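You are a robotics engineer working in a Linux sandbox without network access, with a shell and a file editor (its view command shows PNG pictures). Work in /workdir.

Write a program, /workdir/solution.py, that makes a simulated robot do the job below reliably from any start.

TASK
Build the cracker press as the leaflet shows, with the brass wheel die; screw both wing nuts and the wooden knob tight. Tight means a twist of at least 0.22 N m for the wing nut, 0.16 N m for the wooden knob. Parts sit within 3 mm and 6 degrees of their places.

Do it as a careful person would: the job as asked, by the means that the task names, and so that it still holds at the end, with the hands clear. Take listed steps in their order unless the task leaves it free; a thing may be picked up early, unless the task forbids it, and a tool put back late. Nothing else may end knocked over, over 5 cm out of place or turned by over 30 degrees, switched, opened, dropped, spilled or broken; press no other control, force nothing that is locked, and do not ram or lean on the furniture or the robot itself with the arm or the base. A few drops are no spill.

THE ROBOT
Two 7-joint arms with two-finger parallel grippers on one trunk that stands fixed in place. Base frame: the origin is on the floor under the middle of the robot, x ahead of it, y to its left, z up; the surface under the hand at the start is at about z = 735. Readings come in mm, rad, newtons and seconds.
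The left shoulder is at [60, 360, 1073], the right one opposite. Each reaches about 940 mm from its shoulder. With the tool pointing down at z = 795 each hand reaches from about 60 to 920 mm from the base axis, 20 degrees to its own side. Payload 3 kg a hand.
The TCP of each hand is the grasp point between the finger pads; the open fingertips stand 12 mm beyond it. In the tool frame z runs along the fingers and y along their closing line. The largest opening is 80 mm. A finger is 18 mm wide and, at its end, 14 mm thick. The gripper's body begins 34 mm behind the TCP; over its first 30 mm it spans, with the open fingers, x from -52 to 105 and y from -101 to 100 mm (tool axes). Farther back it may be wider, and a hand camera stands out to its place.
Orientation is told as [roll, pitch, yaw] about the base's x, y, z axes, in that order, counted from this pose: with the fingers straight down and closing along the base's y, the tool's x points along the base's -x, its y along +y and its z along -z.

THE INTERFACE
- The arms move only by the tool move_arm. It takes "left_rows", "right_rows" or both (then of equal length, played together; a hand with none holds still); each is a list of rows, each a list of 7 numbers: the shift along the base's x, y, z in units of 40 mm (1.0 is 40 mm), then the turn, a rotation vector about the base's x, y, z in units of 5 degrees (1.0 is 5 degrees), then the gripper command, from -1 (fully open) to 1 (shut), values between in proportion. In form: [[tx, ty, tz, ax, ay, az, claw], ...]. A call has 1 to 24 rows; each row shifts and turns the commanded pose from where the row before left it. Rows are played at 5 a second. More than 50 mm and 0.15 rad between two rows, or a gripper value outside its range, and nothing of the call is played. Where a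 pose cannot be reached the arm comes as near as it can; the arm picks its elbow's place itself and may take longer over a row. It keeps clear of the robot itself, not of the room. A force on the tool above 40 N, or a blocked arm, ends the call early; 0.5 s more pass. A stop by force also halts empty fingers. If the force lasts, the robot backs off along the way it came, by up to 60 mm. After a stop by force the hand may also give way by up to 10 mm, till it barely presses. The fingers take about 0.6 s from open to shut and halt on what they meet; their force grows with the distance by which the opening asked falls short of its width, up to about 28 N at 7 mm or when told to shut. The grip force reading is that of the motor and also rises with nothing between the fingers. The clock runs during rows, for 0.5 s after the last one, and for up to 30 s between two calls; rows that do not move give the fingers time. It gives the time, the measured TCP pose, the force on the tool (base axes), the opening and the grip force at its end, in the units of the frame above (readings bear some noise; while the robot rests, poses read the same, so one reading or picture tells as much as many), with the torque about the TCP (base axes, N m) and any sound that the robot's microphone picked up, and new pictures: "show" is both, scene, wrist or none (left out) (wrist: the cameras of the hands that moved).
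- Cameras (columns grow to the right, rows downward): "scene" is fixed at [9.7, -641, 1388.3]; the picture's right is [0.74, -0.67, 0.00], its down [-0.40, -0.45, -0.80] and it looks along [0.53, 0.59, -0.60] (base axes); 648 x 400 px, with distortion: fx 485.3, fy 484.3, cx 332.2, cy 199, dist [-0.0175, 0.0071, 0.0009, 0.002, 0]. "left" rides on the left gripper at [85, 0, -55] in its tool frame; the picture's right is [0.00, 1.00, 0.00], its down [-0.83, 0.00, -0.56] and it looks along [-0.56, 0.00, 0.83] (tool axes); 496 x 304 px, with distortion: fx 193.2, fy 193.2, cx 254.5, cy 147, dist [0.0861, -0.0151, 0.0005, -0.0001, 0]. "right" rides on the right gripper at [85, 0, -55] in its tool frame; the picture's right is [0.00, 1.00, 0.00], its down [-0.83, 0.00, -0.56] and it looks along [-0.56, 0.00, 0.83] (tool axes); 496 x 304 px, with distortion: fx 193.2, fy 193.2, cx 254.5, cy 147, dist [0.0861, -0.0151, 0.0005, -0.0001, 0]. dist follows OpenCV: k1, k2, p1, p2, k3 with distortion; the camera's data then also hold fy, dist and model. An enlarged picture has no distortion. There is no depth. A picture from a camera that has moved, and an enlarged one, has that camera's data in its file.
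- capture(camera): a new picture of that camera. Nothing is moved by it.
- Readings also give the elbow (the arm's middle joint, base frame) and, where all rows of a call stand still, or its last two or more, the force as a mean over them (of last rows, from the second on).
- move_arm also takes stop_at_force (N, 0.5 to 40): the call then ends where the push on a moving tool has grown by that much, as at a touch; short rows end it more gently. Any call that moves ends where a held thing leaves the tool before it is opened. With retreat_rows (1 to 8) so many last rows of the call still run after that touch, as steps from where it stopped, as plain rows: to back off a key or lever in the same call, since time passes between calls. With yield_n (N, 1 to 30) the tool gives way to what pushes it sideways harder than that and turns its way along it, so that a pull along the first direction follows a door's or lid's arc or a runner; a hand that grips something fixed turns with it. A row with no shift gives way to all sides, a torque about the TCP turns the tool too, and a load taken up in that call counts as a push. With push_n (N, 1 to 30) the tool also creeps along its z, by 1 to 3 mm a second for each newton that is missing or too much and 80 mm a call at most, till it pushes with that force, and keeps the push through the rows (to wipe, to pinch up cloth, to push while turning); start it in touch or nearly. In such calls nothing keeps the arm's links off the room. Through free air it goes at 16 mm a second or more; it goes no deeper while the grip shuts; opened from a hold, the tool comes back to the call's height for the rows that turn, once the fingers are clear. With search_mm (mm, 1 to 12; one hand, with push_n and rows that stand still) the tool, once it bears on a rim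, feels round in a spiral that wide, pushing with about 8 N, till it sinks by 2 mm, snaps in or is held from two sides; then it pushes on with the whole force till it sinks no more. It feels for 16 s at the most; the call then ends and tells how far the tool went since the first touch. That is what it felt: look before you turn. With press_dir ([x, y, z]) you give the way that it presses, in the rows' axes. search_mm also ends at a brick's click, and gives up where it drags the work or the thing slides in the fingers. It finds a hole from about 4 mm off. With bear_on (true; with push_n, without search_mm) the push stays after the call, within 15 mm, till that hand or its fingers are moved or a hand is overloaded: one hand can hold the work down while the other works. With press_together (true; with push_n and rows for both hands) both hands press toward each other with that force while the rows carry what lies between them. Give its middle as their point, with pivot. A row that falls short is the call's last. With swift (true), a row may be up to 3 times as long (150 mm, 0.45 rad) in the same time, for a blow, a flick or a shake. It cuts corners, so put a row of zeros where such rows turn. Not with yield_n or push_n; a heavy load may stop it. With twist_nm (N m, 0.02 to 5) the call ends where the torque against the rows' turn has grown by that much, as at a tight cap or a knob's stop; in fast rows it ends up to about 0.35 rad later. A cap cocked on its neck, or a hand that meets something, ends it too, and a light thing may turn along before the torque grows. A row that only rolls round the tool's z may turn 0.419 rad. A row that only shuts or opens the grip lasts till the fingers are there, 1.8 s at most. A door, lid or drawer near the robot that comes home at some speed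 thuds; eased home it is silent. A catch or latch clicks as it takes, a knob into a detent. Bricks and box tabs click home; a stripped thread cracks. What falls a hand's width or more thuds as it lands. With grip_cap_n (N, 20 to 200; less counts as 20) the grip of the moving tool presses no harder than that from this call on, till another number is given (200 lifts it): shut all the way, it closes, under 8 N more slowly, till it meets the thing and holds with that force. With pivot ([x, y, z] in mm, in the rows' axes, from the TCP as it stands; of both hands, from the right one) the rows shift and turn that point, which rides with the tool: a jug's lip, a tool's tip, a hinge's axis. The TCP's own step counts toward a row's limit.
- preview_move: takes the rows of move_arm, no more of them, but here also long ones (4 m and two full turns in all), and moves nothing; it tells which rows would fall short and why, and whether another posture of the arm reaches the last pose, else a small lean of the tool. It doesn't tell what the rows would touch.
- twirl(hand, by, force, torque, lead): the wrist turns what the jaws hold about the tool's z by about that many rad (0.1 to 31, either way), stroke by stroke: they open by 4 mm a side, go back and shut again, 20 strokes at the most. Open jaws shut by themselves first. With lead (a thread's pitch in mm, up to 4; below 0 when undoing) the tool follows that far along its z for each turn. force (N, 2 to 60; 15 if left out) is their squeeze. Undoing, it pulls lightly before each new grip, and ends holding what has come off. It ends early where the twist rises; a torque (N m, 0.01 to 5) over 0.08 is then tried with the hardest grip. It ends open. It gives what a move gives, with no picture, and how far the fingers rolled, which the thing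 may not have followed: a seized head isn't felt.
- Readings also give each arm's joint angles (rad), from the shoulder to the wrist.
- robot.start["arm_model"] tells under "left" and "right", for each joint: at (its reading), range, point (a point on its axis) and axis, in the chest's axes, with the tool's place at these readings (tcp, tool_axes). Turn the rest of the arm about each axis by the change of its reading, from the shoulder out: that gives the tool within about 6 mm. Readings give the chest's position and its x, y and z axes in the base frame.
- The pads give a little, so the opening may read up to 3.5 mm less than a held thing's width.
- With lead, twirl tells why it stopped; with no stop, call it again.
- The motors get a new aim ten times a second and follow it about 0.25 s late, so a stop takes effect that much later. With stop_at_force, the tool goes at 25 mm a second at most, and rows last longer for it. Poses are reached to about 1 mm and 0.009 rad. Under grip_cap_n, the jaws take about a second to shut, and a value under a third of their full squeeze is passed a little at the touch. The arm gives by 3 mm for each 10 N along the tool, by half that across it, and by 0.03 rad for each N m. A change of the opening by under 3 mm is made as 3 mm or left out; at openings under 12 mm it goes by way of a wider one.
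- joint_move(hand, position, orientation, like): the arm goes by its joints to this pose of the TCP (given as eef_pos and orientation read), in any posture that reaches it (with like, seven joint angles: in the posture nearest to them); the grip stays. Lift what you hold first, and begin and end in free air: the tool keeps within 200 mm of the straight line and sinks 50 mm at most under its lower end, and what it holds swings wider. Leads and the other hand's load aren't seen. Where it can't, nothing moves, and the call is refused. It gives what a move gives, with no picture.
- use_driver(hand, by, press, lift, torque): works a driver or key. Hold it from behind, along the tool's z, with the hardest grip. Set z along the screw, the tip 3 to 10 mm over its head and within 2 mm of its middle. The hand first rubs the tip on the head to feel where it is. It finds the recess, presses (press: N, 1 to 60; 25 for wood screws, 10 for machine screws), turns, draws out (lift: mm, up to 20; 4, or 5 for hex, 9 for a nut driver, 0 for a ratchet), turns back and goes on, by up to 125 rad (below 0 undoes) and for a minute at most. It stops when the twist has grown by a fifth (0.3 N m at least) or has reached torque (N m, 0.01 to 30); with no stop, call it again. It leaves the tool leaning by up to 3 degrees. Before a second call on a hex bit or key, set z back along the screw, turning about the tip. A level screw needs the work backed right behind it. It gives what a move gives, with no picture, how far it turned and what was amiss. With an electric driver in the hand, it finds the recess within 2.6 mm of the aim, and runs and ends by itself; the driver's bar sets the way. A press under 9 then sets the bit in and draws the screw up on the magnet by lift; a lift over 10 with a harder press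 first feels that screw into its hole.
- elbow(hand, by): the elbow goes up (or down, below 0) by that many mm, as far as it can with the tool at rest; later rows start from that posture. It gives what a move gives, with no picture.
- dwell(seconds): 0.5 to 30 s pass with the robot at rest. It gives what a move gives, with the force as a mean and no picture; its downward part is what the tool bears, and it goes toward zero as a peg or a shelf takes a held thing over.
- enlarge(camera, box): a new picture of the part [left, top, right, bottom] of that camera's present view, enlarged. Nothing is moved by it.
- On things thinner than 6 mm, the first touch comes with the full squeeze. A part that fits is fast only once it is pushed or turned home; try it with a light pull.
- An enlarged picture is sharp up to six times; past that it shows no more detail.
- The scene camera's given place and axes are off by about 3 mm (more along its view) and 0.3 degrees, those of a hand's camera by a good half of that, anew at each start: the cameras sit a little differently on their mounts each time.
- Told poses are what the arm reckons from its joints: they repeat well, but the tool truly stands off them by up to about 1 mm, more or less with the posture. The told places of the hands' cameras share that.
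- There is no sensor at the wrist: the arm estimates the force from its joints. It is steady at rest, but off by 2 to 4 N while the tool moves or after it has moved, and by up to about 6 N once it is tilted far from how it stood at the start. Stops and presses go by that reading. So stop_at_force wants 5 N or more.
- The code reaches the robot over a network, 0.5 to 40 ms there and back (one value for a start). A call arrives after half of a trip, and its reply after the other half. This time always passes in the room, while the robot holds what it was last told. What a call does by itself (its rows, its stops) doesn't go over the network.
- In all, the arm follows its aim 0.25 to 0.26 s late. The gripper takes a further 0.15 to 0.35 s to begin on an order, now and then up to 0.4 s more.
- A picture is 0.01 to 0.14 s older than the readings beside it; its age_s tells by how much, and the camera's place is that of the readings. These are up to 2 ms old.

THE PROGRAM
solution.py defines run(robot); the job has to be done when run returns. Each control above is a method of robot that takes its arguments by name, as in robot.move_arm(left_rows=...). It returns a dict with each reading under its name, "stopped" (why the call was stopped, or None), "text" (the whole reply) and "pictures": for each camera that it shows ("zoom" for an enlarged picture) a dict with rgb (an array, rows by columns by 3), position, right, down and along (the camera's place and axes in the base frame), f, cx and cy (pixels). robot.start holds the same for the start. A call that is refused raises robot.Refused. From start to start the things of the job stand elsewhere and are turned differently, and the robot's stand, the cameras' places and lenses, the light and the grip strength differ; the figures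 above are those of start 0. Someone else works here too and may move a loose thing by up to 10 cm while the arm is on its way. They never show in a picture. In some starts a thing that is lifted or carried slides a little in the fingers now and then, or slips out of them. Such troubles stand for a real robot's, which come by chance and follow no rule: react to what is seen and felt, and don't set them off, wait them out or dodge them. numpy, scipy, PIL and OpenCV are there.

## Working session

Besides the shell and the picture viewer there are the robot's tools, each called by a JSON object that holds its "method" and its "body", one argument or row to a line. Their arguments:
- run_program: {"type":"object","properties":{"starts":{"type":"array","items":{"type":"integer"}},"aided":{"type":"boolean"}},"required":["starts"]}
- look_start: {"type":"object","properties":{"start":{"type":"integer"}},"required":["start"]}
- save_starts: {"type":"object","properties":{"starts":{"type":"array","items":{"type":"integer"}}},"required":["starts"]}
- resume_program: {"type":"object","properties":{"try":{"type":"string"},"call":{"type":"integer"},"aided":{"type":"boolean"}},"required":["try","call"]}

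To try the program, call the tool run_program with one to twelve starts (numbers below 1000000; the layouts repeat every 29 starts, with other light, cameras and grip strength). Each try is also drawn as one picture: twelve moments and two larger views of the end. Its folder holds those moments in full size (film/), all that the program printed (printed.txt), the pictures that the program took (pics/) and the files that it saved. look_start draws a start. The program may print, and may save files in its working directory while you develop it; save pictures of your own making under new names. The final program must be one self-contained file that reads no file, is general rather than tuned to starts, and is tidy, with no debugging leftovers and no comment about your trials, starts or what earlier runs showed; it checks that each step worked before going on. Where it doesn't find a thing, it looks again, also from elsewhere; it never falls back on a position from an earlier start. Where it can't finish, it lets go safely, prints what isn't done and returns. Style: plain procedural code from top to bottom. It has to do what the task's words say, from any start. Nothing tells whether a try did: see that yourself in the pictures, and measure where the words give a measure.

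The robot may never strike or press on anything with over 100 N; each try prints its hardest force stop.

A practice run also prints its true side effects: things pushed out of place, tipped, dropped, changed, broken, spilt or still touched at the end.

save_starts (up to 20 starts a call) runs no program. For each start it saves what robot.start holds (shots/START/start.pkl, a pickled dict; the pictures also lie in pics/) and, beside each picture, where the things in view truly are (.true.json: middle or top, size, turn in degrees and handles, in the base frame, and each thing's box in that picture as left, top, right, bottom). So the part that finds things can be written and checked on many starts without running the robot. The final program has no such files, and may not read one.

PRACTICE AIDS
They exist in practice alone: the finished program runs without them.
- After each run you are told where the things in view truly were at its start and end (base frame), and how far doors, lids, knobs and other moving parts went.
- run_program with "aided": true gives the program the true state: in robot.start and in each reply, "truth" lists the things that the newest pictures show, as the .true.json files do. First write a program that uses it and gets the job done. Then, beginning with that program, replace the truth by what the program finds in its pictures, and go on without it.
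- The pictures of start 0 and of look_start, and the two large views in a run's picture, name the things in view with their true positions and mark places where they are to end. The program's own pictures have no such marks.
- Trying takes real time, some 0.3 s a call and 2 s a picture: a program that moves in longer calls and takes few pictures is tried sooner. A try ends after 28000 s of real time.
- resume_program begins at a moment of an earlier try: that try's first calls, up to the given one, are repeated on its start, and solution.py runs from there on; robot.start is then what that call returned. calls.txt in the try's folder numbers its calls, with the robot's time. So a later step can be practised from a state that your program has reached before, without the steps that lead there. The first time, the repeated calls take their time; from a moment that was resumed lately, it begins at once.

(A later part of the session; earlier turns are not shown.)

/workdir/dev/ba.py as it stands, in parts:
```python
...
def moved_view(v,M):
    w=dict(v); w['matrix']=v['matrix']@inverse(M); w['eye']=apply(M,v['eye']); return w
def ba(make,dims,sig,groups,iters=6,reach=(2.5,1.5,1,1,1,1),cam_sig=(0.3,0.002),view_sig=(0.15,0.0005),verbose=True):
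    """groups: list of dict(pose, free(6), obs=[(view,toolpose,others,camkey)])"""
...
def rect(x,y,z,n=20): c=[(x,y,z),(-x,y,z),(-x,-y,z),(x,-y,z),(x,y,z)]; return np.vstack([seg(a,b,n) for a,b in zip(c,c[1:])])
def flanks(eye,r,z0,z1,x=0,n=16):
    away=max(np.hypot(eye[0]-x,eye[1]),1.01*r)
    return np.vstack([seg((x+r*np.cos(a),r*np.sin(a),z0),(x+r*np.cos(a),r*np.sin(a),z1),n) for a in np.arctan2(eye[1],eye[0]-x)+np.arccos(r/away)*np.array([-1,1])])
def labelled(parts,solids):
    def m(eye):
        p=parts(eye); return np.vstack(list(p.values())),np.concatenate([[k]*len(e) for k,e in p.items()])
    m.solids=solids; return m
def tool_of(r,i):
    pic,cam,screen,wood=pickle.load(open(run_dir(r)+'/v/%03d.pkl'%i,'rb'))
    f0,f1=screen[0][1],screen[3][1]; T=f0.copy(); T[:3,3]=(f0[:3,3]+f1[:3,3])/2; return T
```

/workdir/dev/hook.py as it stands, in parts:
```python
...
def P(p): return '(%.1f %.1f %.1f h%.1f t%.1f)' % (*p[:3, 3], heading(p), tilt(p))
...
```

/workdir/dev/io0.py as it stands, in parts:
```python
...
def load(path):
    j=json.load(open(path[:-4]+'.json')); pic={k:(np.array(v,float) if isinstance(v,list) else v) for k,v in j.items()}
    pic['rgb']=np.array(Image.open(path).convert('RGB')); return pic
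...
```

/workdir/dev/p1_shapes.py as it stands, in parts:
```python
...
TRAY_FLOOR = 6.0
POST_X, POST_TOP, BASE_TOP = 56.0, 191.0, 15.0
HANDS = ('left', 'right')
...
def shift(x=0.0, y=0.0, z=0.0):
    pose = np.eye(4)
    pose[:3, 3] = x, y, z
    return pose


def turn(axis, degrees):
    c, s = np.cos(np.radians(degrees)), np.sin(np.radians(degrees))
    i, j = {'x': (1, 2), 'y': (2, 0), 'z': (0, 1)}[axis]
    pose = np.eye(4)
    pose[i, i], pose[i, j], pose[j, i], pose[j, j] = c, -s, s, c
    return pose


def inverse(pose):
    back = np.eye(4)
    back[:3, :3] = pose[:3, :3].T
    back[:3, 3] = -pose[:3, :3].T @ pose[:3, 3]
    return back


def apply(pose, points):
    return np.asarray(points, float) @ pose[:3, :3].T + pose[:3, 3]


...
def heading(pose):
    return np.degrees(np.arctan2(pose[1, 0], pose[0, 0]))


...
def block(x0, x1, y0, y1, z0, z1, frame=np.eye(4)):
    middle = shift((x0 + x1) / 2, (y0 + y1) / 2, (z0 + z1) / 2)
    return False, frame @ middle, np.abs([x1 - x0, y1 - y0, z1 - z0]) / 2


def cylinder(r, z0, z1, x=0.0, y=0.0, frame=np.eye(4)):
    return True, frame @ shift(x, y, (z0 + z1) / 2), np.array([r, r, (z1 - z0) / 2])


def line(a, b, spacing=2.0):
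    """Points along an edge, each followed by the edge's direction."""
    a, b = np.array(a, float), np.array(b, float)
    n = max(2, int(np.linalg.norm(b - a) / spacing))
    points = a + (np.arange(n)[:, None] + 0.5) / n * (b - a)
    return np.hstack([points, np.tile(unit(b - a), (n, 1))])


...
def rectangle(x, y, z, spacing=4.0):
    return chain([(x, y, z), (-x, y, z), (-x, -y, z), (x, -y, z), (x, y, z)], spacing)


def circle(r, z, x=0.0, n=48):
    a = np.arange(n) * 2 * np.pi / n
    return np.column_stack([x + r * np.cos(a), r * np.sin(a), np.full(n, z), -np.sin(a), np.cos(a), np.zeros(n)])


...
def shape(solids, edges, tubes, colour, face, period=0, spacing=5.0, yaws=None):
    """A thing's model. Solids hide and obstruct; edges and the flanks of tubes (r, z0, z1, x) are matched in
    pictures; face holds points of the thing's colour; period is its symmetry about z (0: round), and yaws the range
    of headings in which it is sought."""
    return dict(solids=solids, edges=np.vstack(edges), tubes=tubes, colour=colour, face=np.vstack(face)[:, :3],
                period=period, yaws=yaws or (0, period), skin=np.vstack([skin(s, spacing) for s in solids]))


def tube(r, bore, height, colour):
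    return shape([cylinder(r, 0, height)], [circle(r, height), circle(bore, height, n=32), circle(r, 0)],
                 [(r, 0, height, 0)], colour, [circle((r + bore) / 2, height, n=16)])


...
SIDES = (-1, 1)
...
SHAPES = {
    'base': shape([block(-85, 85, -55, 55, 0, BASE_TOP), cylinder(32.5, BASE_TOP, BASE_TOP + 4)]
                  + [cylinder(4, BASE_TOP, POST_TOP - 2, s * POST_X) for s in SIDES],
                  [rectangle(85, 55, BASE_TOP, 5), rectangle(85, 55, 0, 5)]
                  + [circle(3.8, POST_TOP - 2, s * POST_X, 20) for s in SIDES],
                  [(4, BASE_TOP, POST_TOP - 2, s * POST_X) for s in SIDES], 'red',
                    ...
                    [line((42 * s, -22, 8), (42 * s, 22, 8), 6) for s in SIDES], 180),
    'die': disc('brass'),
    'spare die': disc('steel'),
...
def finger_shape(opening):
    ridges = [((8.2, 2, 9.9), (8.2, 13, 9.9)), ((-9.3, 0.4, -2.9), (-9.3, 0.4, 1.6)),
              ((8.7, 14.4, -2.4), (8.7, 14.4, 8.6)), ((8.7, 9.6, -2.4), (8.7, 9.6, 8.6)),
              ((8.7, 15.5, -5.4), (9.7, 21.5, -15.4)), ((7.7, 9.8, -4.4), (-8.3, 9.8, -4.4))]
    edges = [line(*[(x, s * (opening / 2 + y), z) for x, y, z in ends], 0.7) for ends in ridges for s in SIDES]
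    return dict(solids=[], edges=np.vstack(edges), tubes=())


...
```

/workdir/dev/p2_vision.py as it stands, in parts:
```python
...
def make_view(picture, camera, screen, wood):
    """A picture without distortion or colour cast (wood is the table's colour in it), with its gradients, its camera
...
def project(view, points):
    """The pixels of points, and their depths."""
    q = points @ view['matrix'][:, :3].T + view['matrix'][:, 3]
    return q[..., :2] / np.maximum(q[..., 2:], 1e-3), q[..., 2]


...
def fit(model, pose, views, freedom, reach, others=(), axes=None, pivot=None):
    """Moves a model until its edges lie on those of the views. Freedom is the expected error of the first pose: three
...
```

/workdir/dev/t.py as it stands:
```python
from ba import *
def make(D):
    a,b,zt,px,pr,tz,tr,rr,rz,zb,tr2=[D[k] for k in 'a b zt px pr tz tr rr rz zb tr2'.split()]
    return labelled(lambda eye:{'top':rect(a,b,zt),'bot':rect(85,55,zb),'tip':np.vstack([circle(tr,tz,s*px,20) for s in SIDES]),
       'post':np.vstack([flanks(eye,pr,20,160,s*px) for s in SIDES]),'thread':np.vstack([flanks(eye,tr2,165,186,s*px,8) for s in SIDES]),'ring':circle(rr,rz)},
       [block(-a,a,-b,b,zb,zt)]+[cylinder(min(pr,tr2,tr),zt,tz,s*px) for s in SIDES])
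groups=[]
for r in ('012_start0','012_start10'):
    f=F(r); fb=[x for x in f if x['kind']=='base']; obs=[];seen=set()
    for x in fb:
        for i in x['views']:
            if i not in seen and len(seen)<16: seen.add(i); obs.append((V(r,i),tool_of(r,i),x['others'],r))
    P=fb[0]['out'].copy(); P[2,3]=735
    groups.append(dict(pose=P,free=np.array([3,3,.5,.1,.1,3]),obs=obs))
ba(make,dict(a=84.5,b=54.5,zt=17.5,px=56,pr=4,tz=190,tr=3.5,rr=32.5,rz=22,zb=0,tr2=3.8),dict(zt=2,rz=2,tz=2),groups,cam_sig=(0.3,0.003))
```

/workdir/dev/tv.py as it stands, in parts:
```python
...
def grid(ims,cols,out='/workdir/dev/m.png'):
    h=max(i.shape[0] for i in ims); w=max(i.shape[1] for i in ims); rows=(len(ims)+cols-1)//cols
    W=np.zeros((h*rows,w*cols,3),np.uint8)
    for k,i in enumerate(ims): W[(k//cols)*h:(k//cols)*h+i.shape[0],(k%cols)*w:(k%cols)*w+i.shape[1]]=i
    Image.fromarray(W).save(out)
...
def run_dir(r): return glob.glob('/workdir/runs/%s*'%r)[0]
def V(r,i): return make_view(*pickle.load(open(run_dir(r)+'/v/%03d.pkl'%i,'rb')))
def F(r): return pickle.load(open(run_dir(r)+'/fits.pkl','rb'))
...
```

```bash
cd /workdir/dev; python - <<'E'
from ba import *
ims=[]
for r,i,k in (('012_start0',13,11),('012_start0',19,18),('012_start10',13,11),('012_start10',19,18),('012_start10',14,12)):
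    v=V(r,i); f=F(r)[k]; P=f['out']
    if f['kind']=='base': c=min(apply(P,[(56,0,188),(-56,0,188)]),key=lambda p:np.linalg.norm(p[:2]-tool_of(r,i)[:2,3]))
    else: c=P[:3,3]
    u,w=project(v,c)[0].astype(int); raw=pickle.load(open(run_dir(r)+'/v/%03d.pkl'%i,'rb'))[0]['rgb']
    pad=cv2.copyMakeBorder(raw,60,60,60,60,cv2.BORDER_CONSTANT); n=30 if f['kind']=='base' else 60
    ims.append(cv2.resize(pad[w+60-n:w+60+n,u+60-n:u+60+n],(360,360),interpolation=cv2.INTER_CUBIC))
grid(ims,5)
E
```

```text
(no output)
```

View /workdir/dev/m.png

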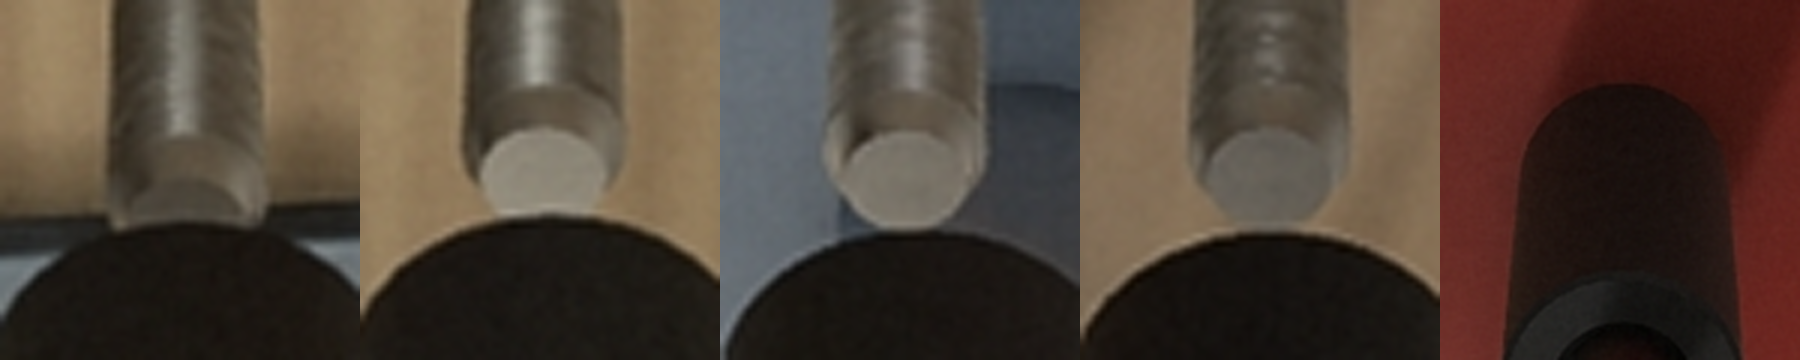

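```bash
cd /workdir/dev; sed -i 's/tz=190,tr=3.5/tz=191,tr=3.1/; s/zt=17.5/zt=15/; s/rr=32.5,rz=22/rr=32,rz=19.5/' t.py; sed -i 's/groups,cam_sig/groups,reach=(1.5,1,.8,.8,.8,.8),cam_sig/' t.py; python t.py
cat >> t.py <<'E'
# spacer, dish, holder
def obs_of(r,kind,only=None):
    gs=[]
    for x in F(r):
        if x['kind']==kind and len(x['views'])==2:
            gs.append(dict(pose=x['out'],free=np.array([2,2,2,1,1,1]),obs=[(V(r,i),tool_of(r,i),x['others'],r) for i in x['views']]))
    return gs
def tube_make(D):
    return labelled(lambda eye:{'top':circle(D['r1'],D['h']),'bore':circle(D['b'],D['h']),'bot':circle(D['r0'],0),'fl':flanks(eye,D['r'],1,D['h']-1)},[cylinder(min(D['r0'],D['r1']),0,D['h'])])
ba(tube_make,dict(r1=9,r0=9,r=9,b=5.2,h=46),dict(h=.01),obs_of('012_start0','black spacer')+obs_of('012_start10','black spacer'),verbose=False)
ba(tube_make,dict(r1=28.5,r0=28,r=28.3,b=27,h=18),dict(h=.01,r1=.05),obs_of('012_start10','dish'),verbose=False)
def holder(D):
    return labelled(lambda eye:{'top':rect(D['a'],D['b'],8),'bot':rect(D['a'],D['b'],0),'co':circle(D['co'],25),'ci':circle(D['ci'],25),'holes':np.vstack([circle(D['hr'],8,s*56,20) for s in SIDES]),'fl':flanks(eye,D['co'],9,24)},[block(-D['a'],D['a'],-D['b'],D['b'],0,8),cylinder(D['co'],8,25)])
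ba(holder,dict(a=70,b=28.5,co=29,ci=26,hr=5),{},obs_of('012_start10','holder'),verbose=False)
E
python t.py | tail -6
```

```text
{'a': '84.89±0.08', 'b': '54.58±0.07', 'zt': '14.41±0.43', 'px': '56.00±0.05', 'pr': '3.73±0.03', 'tz': '190.44±0.39', 'tr': '2.86±0.03', 'rr': '31.28±0.05', 'rz': '19.34±0.42', 'zb': '1.27±0.84', 'tr2': '3.94±0.02'}
{np.str_('post'): 'rms0.66 st0.90', np.str_('ring'): 'rms1.01 st0.81', np.str_('bot'): 'rms1.12 st0.73', np.str_('top'): 'rms0.95 st0.87', np.str_('tip'): 'rms0.71 st0.67', np.str_('thread'): 'rms0.64 st0.92'}
012_start0 [-0.13  0.04  0.11] [0.08 0.04 0.09]
012_start10 [-0.04 -0.21 -0.05] [-0.09 -0.08  0.13]
[538.3  -71.77 735.42] 21.84 0.1
[622.86  -6.9  734.89] 42.99 0.15
{'r1': '8.68±0.04', 'r0': '9.00±0.04', 'r': '8.94±0.03', 'b': '5.14±0.03', 'h': '46.00±0.01'}
{np.str_('fl'): 'rms0.44 st0.99', np.str_('bore'): 'rms0.87 st0.95', np.str_('top'): 'rms0.51 st0.88', np.str_('bot'): 'rms0.58 st0.98'}
{'r1': '28.51±0.05', 'r0': '27.32±0.12', 'r': '28.01±0.09', 'b': '26.98±0.07', 'h': '18.00±0.01'}
{np.str_('fl'): 'rms0.75 st0.82', np.str_('bore'): 'rms0.93 st0.76', np.str_('top'): 'rms0.72 st0.90', np.str_('bot'): 'rms1.02 st0.60'}
{'a': '69.95±0.05', 'b': '28.64±0.04', 'co': '28.71±0.04', 'ci': '25.93±0.04', 'hr': '4.81±0.03'}
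{np.str_('top'): 'rms0.51 st0.93', np.str_('co'): 'rms0.61 st0.82', np.str_('holes'): 'rms0.61 st0.91', np.str_('fl'): 'rms0.91 st0.71', np.str_('ci'): 'rms0.54 st0.95', np.str_('bot'): 'rms0.56 st0.87'}
```

```bash
cd /workdir/dev; python - <<'E'
s=open('p1_shapes.py').read()
a=s.index("    'base': shape("); b=s.index("    'die': disc")
s=s[:a]+"""    'base': shape([block(-84.8, 84.8, -54.7, 54.7, 0, 15), cylinder(32.5, 15, 22)]
                  + [cylinder(r, 15, z, s * POST_X) for r, z in ((3.8, POST_TOP - 3), (3, POST_TOP)) for s in SIDES],
                  [rectangle(84.8, 54.7, 15, 8), rectangle(85, 55, 1.3, 12)]
                  + [circle(2.9, POST_TOP, s * POST_X, 24) for s in SIDES],
                  [(r, z0, z1, s * POST_X) for r, z0, z1 in ((3.73, 22, 160), (3.94, 165, 187)) for s in SIDES], 'red',
                  [rectangle(77, 47, 15, 12), rectangle(40, 38, 15, 12)], 180),
    'dish': shape([cylinder(27.3, 0, 18), cylinder(28.5, 12, 18)],
                  [circle(28.5, 18, n=64), circle(27, 18, n=32), circle(27.3, 0, n=32)], (), 'steel',
                  [circle(20, 18, n=12), circle(8, 18, n=4)]),
    'black spacer': tube(8.95, 5.15, 46, 'black'),
    'white spacer': tube(8.95, 5.15, 90, 'white'),
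    'holder': shape([block(-70, 70, -28.6, 28.6, 0, 8), cylinder(28.7, 8, 25)],
                    [rectangle(70, 28.6, 8), rectangle(70, 28.6, 0, 8), circle(28.7, 25), circle(25.9, 25)]
                    + [circle(4.8, 8, s * POST_X, 20) for s in SIDES], (), 'steel',
                    [line((42 * s, -22, 8), (42 * s, 22, 8), 6) for s in SIDES], 180),
"""+s[b:]
s=s.replace("[circle(r, height), circle(bore, height, n=32), circle(r, 0)]","[circle(r - 0.25, height), circle(bore, height, n=32), circle(r, 0)]")
s=s.replace("POST_X, POST_TOP, BASE_TOP = 56.0, 191.0, 15.0","POST_X, POST_TOP = 56.0, 191.0")
open('p1_shapes.py','w').write(s)
E
cat > t.py <<'E'
from ba import *
for r,ref in (('012_start0',shift(538.3,-71.77,735.2)@turn('z',21.84)),('012_start10',shift(622.86,-6.9,735)@turn('z',42.99))):
    pic,cam,screen,wood=pickle.load(open(run_dir(r)+'/v/001.pkl','rb')); v=make_view(pic,cam,[],wood)
    P0=fit(finger_shape(80),np.eye(4),[v],[3,3,3,0,0,0],4)[0]
    for fr in ([3,3,3,0,0,.3],[3,3,3,.3,0,.3],[3,3,3,.3,.3,.3]):
        P,sc=fit(finger_shape(80),np.eye(4),[v],fr,4); print(P[:3,3],Rotation.from_matrix(P[:3,:3]).as_rotvec(degrees=True),round(sc,3))
    P=fit(finger_shape(80),np.eye(4),[v],[3,3,3,.3,0,.3],4)[0]
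    for x in F(r):
        if x['kind']=='base':
            Tl=tool_of(r,x['views'][0]); out=''
            for M in (np.eye(4),Tl@inverse(P)@P0@inverse(Tl)):
              vs=[moved_view(V(r,i),M) for i in x['views']]
              for fz in (1,0.1):
                Q,sc=fit(SHAPES['base'],shift(.5,.5,0)@ref,vs,[3,3,fz,0,0,2],3,x['others'])
                tips=np.array([(56,0,191),(-56,0,191)]); tips=tips[np.argsort(np.linalg.norm(apply(ref,tips)[:,:2]-Tl[:2,3],axis=1))]
                e=(apply(Q,tips)-apply(ref,tips))@Tl[:3,:3]; out+=' | %s %s h%.1f'%(e[0],e[1,:2],heading(Q)-heading(ref))
            print(x['views'],'z%.0f'%Tl[2,3],out)
E
python t.py | sed 's/  */ /g' | cut -c1-200
```

```text
[-1.84 0.48 1.21] [-0. 0. 0.14] 0.95
[-1.85 0.44 1.21] [-0.07 0. 0.06] 0.948
[-1.84 0.44 1.22] [-0.07 0.1 0.06] 0.949
[11] z991 | [ 0.3 0.03 -0. ] [ 0.96 -0.27] h0.4 | [ 0.29 0.03 -0. ] [ 0.95 -0.27] h0.4 | [ 0.23 -0.13 0.06] [ 1.07 -0.51] h0.5 | [ 0.22 -0.13 0. ] [ 1.09 -0.53] h0.5
[12, 13] z977 | [ 0.13 0.52 -0.24] [0.5 0.34] h0.2 | [ 0.02 0.53 -0.01] [0.5 0.3] h0.3 | [ 0.06 0.41 -0.15] [0.63 0.14] h0.3 | [ 0. 0.41 -0. ] [0.63 0.12] h0.4
[17] z990 | [-0.08 0.09 0.36] [ 0.17 -0.01] h-0.1 | [0.18 0.09 0.01] [0.27 0.06] h-0.0 | [-0.07 -0.08 0.29] [ 0.05 -0.12] h-0.1 | [ 0.16 -0.07 0.01] [ 0.13 -0.06] h0.0
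[18, 19] z977 | [0.21 0.28 0.42] [0.62 0.12] h-0.2 | [0.51 0.29 0.01] [0.71 0.21] h-0.1 | [0.27 0.18 0.33] [0.52 0.08] h-0.1 | [0.51 0.18 0.01] [0.55 0.17] h-0.0
[20, 21] z976 | [0.34 0.16 0.31] [0.15 0.23] h0.1 | [0.54 0.16 0. ] [0.2 0.3] h0.2 | [0.35 0.05 0.26] [0.1 0.15] h0.1 | [ 0.53 0.05 -0. ] [0.13 0.21] h0.2
[22, 23] z976 | [0.17 0.21 0.49] [0.49 0.08] h-0.2 | [ 0.52 0.21 -0.01] [0.57 0.19] h-0.0 | [0.18 0.1 0.44] [0.39 0.02] h-0.1 | [ 0.53 0.1 -0.01] [0.47 0.12] h0.0
[24, 25] z976 | [0.38 0.03 0.32] [0.24 0.08] h0.1 | [ 0.6 0.03 -0.01] [0.28 0.15] h0.2 | [ 0.46 -0.08 0.21] [0.18 0.03] h0.2 | [ 0.6 -0.08 -0.01] [0.2 0.08] h0.2
[26, 27] z976 | [0.28 0.07 0.4 ] [0.44 0.01] h-0.1 | [ 0.59 0.07 -0.02] [0.55 0.09] h0.0 | [ 0.37 -0.03 0.29] [ 0.37 -0.03] h0.0 | [ 0.6 -0.03 -0.02] [0.46 0.02] h0.1
[ 2.47 -0.63 0.15] [ 0. 0. -0.06] 0.948
[ 2.46 -0.62 0.15] [ 0.02 0. -0.04] 0.948
[ 2.47 -0.62 0.15] [ 0.02 0.06 -0.04] 0.949
[11] z990 | [1.42 0. 0.54] [1.31 0.05] h-0.1 | [ 1.48 -0.08 0.02] [ 1.37 -0.03] h-0.1 | [1.42 0.05 0.54] [1.23 0.14] h-0.1 | [ 1.48 -0.03 0.02] [1.29 0.06] h-0.1
[12, 13] z977 | [0.99 0.19 0.48] [1.06 0.16] h0.0 | [1.2 0.1 0.01] [1.09 0.16] h-0.1 | [1.03 0.22 0.46] [0.98 0.25] h-0.0 | [1.22 0.14 0.01] [1.01 0.23] h-0.1
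[17] z991 | [-0.62 0.1 0.53] [ 1.13 -0.65] h-1.0 | [0.96 0.11 0.01] [ 1.72 -0.22] h-0.4 | [0.37 0.14 0.38] [ 1.58 -0.38] h-0.7 | [1.34 0.13 0.01] [ 1.91 -0.12] h-0.3
[18, 19] z978 | [ 1.06 -0.28 0.01] [ 1.72 -0.61] h-0.4 | [ 1.08 -0.28 0. ] [ 1.73 -0.61] h-0.4 | [ 1.05 -0.24 0.05] [ 1.77 -0.61] h-0.4 | [ 1.09 -0.24 0. ] [ 1.79 -0.6 ] h-0.4
[23] z958 | [-0.02 0.23 -0.51] [ 0.22 -0.22] h-0.3 | [-0.17 0.33 -0.01] [ 0.12 -0.2 ] h-0.3 | [-0.04 0.31 -0.49] [ 0.23 -0.18] h-0.3 | [-0.19 0.4 -0.01] [ 0.13 -0.17] h-0.3
[24, 25] z787 | [-0.08 0.31 -1.03] [-0. 0.17] h-0.1 | [-0.01 0.36 -0.03] [0.13 0.11] h-0.1 | [-0.11 0.36 -1.03] [0.01 0.15] h-0.1 | [-0.04 0.41 -0.03] [0.14 0.09] h-0.2
[29] z971 | [ 0.31 0.05 -0.12] [-0.22 0.79] h-0.5 | [ 0.3 0.05 -0. ] [-0.22 0.78] h-0.5 | [ 0.33 0.1 -0.11] [-0.25 0.9 ] h-0.5 | [ 0.32 0.1 -0. ] [-0.25 0.89] h-0.5
[30, 31] z958 | [0. 1.31 0.13] [0.41 0.71] h-0.4 | [0. 1.32 0.01] [0.42 0.71] h-0.4 | [-0.02 1.41 0.14] [0.43 0.76] h-0.4 | [-0.02 1.43 0.01] [0.44 0.76] h-0.4
[32, 33] z958 | [-0.33 1.08 -0.11] [0.11 0.44] h-0.4 | [-0.36 1.04 -0.01] [0.07 0.43] h-0.4 | [-0.35 1.19 -0.1 ] [0.13 0.5 ] h-0.4 | [-0.35 1.18 -0.01] [0.12 0.5 ] h-0.4
[34, 35] z957 | [ 0.04 1.22 -0.15] [0.47 0.6 ] h-0.4 | [ 0.03 1.21 -0.01] [0.45 0.6 ] h-0.4 | [ 0.05 1.4 -0.19] [0.55 0.68] h-0.4 | [ 0. 1.32 -0.01] [0.47 0.64] h-0.4
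[36, 37] z957 | [-0.26 1.36 0.01] [0.2 0.7] h-0.4 | [-0.26 1.36 0.01] [0.2 0.7] h-0.4 | [-0.28 1.47 0.03] [0.22 0.75] h-0.4 | [-0.28 1.48 0.01] [0.22 0.75] h-0.5
[38, 39] z958 | [-0.11 1.43 -0.17] [0.27 0.87] h-0.3 | [-0.11 1.4 0.01] [0.26 0.87] h-0.3 | [-0.12 1.56 -0.17] [0.31 0.93] h-0.4 | [-0.14 1.52 0.01] [0.28 0.92] h-0.4
```

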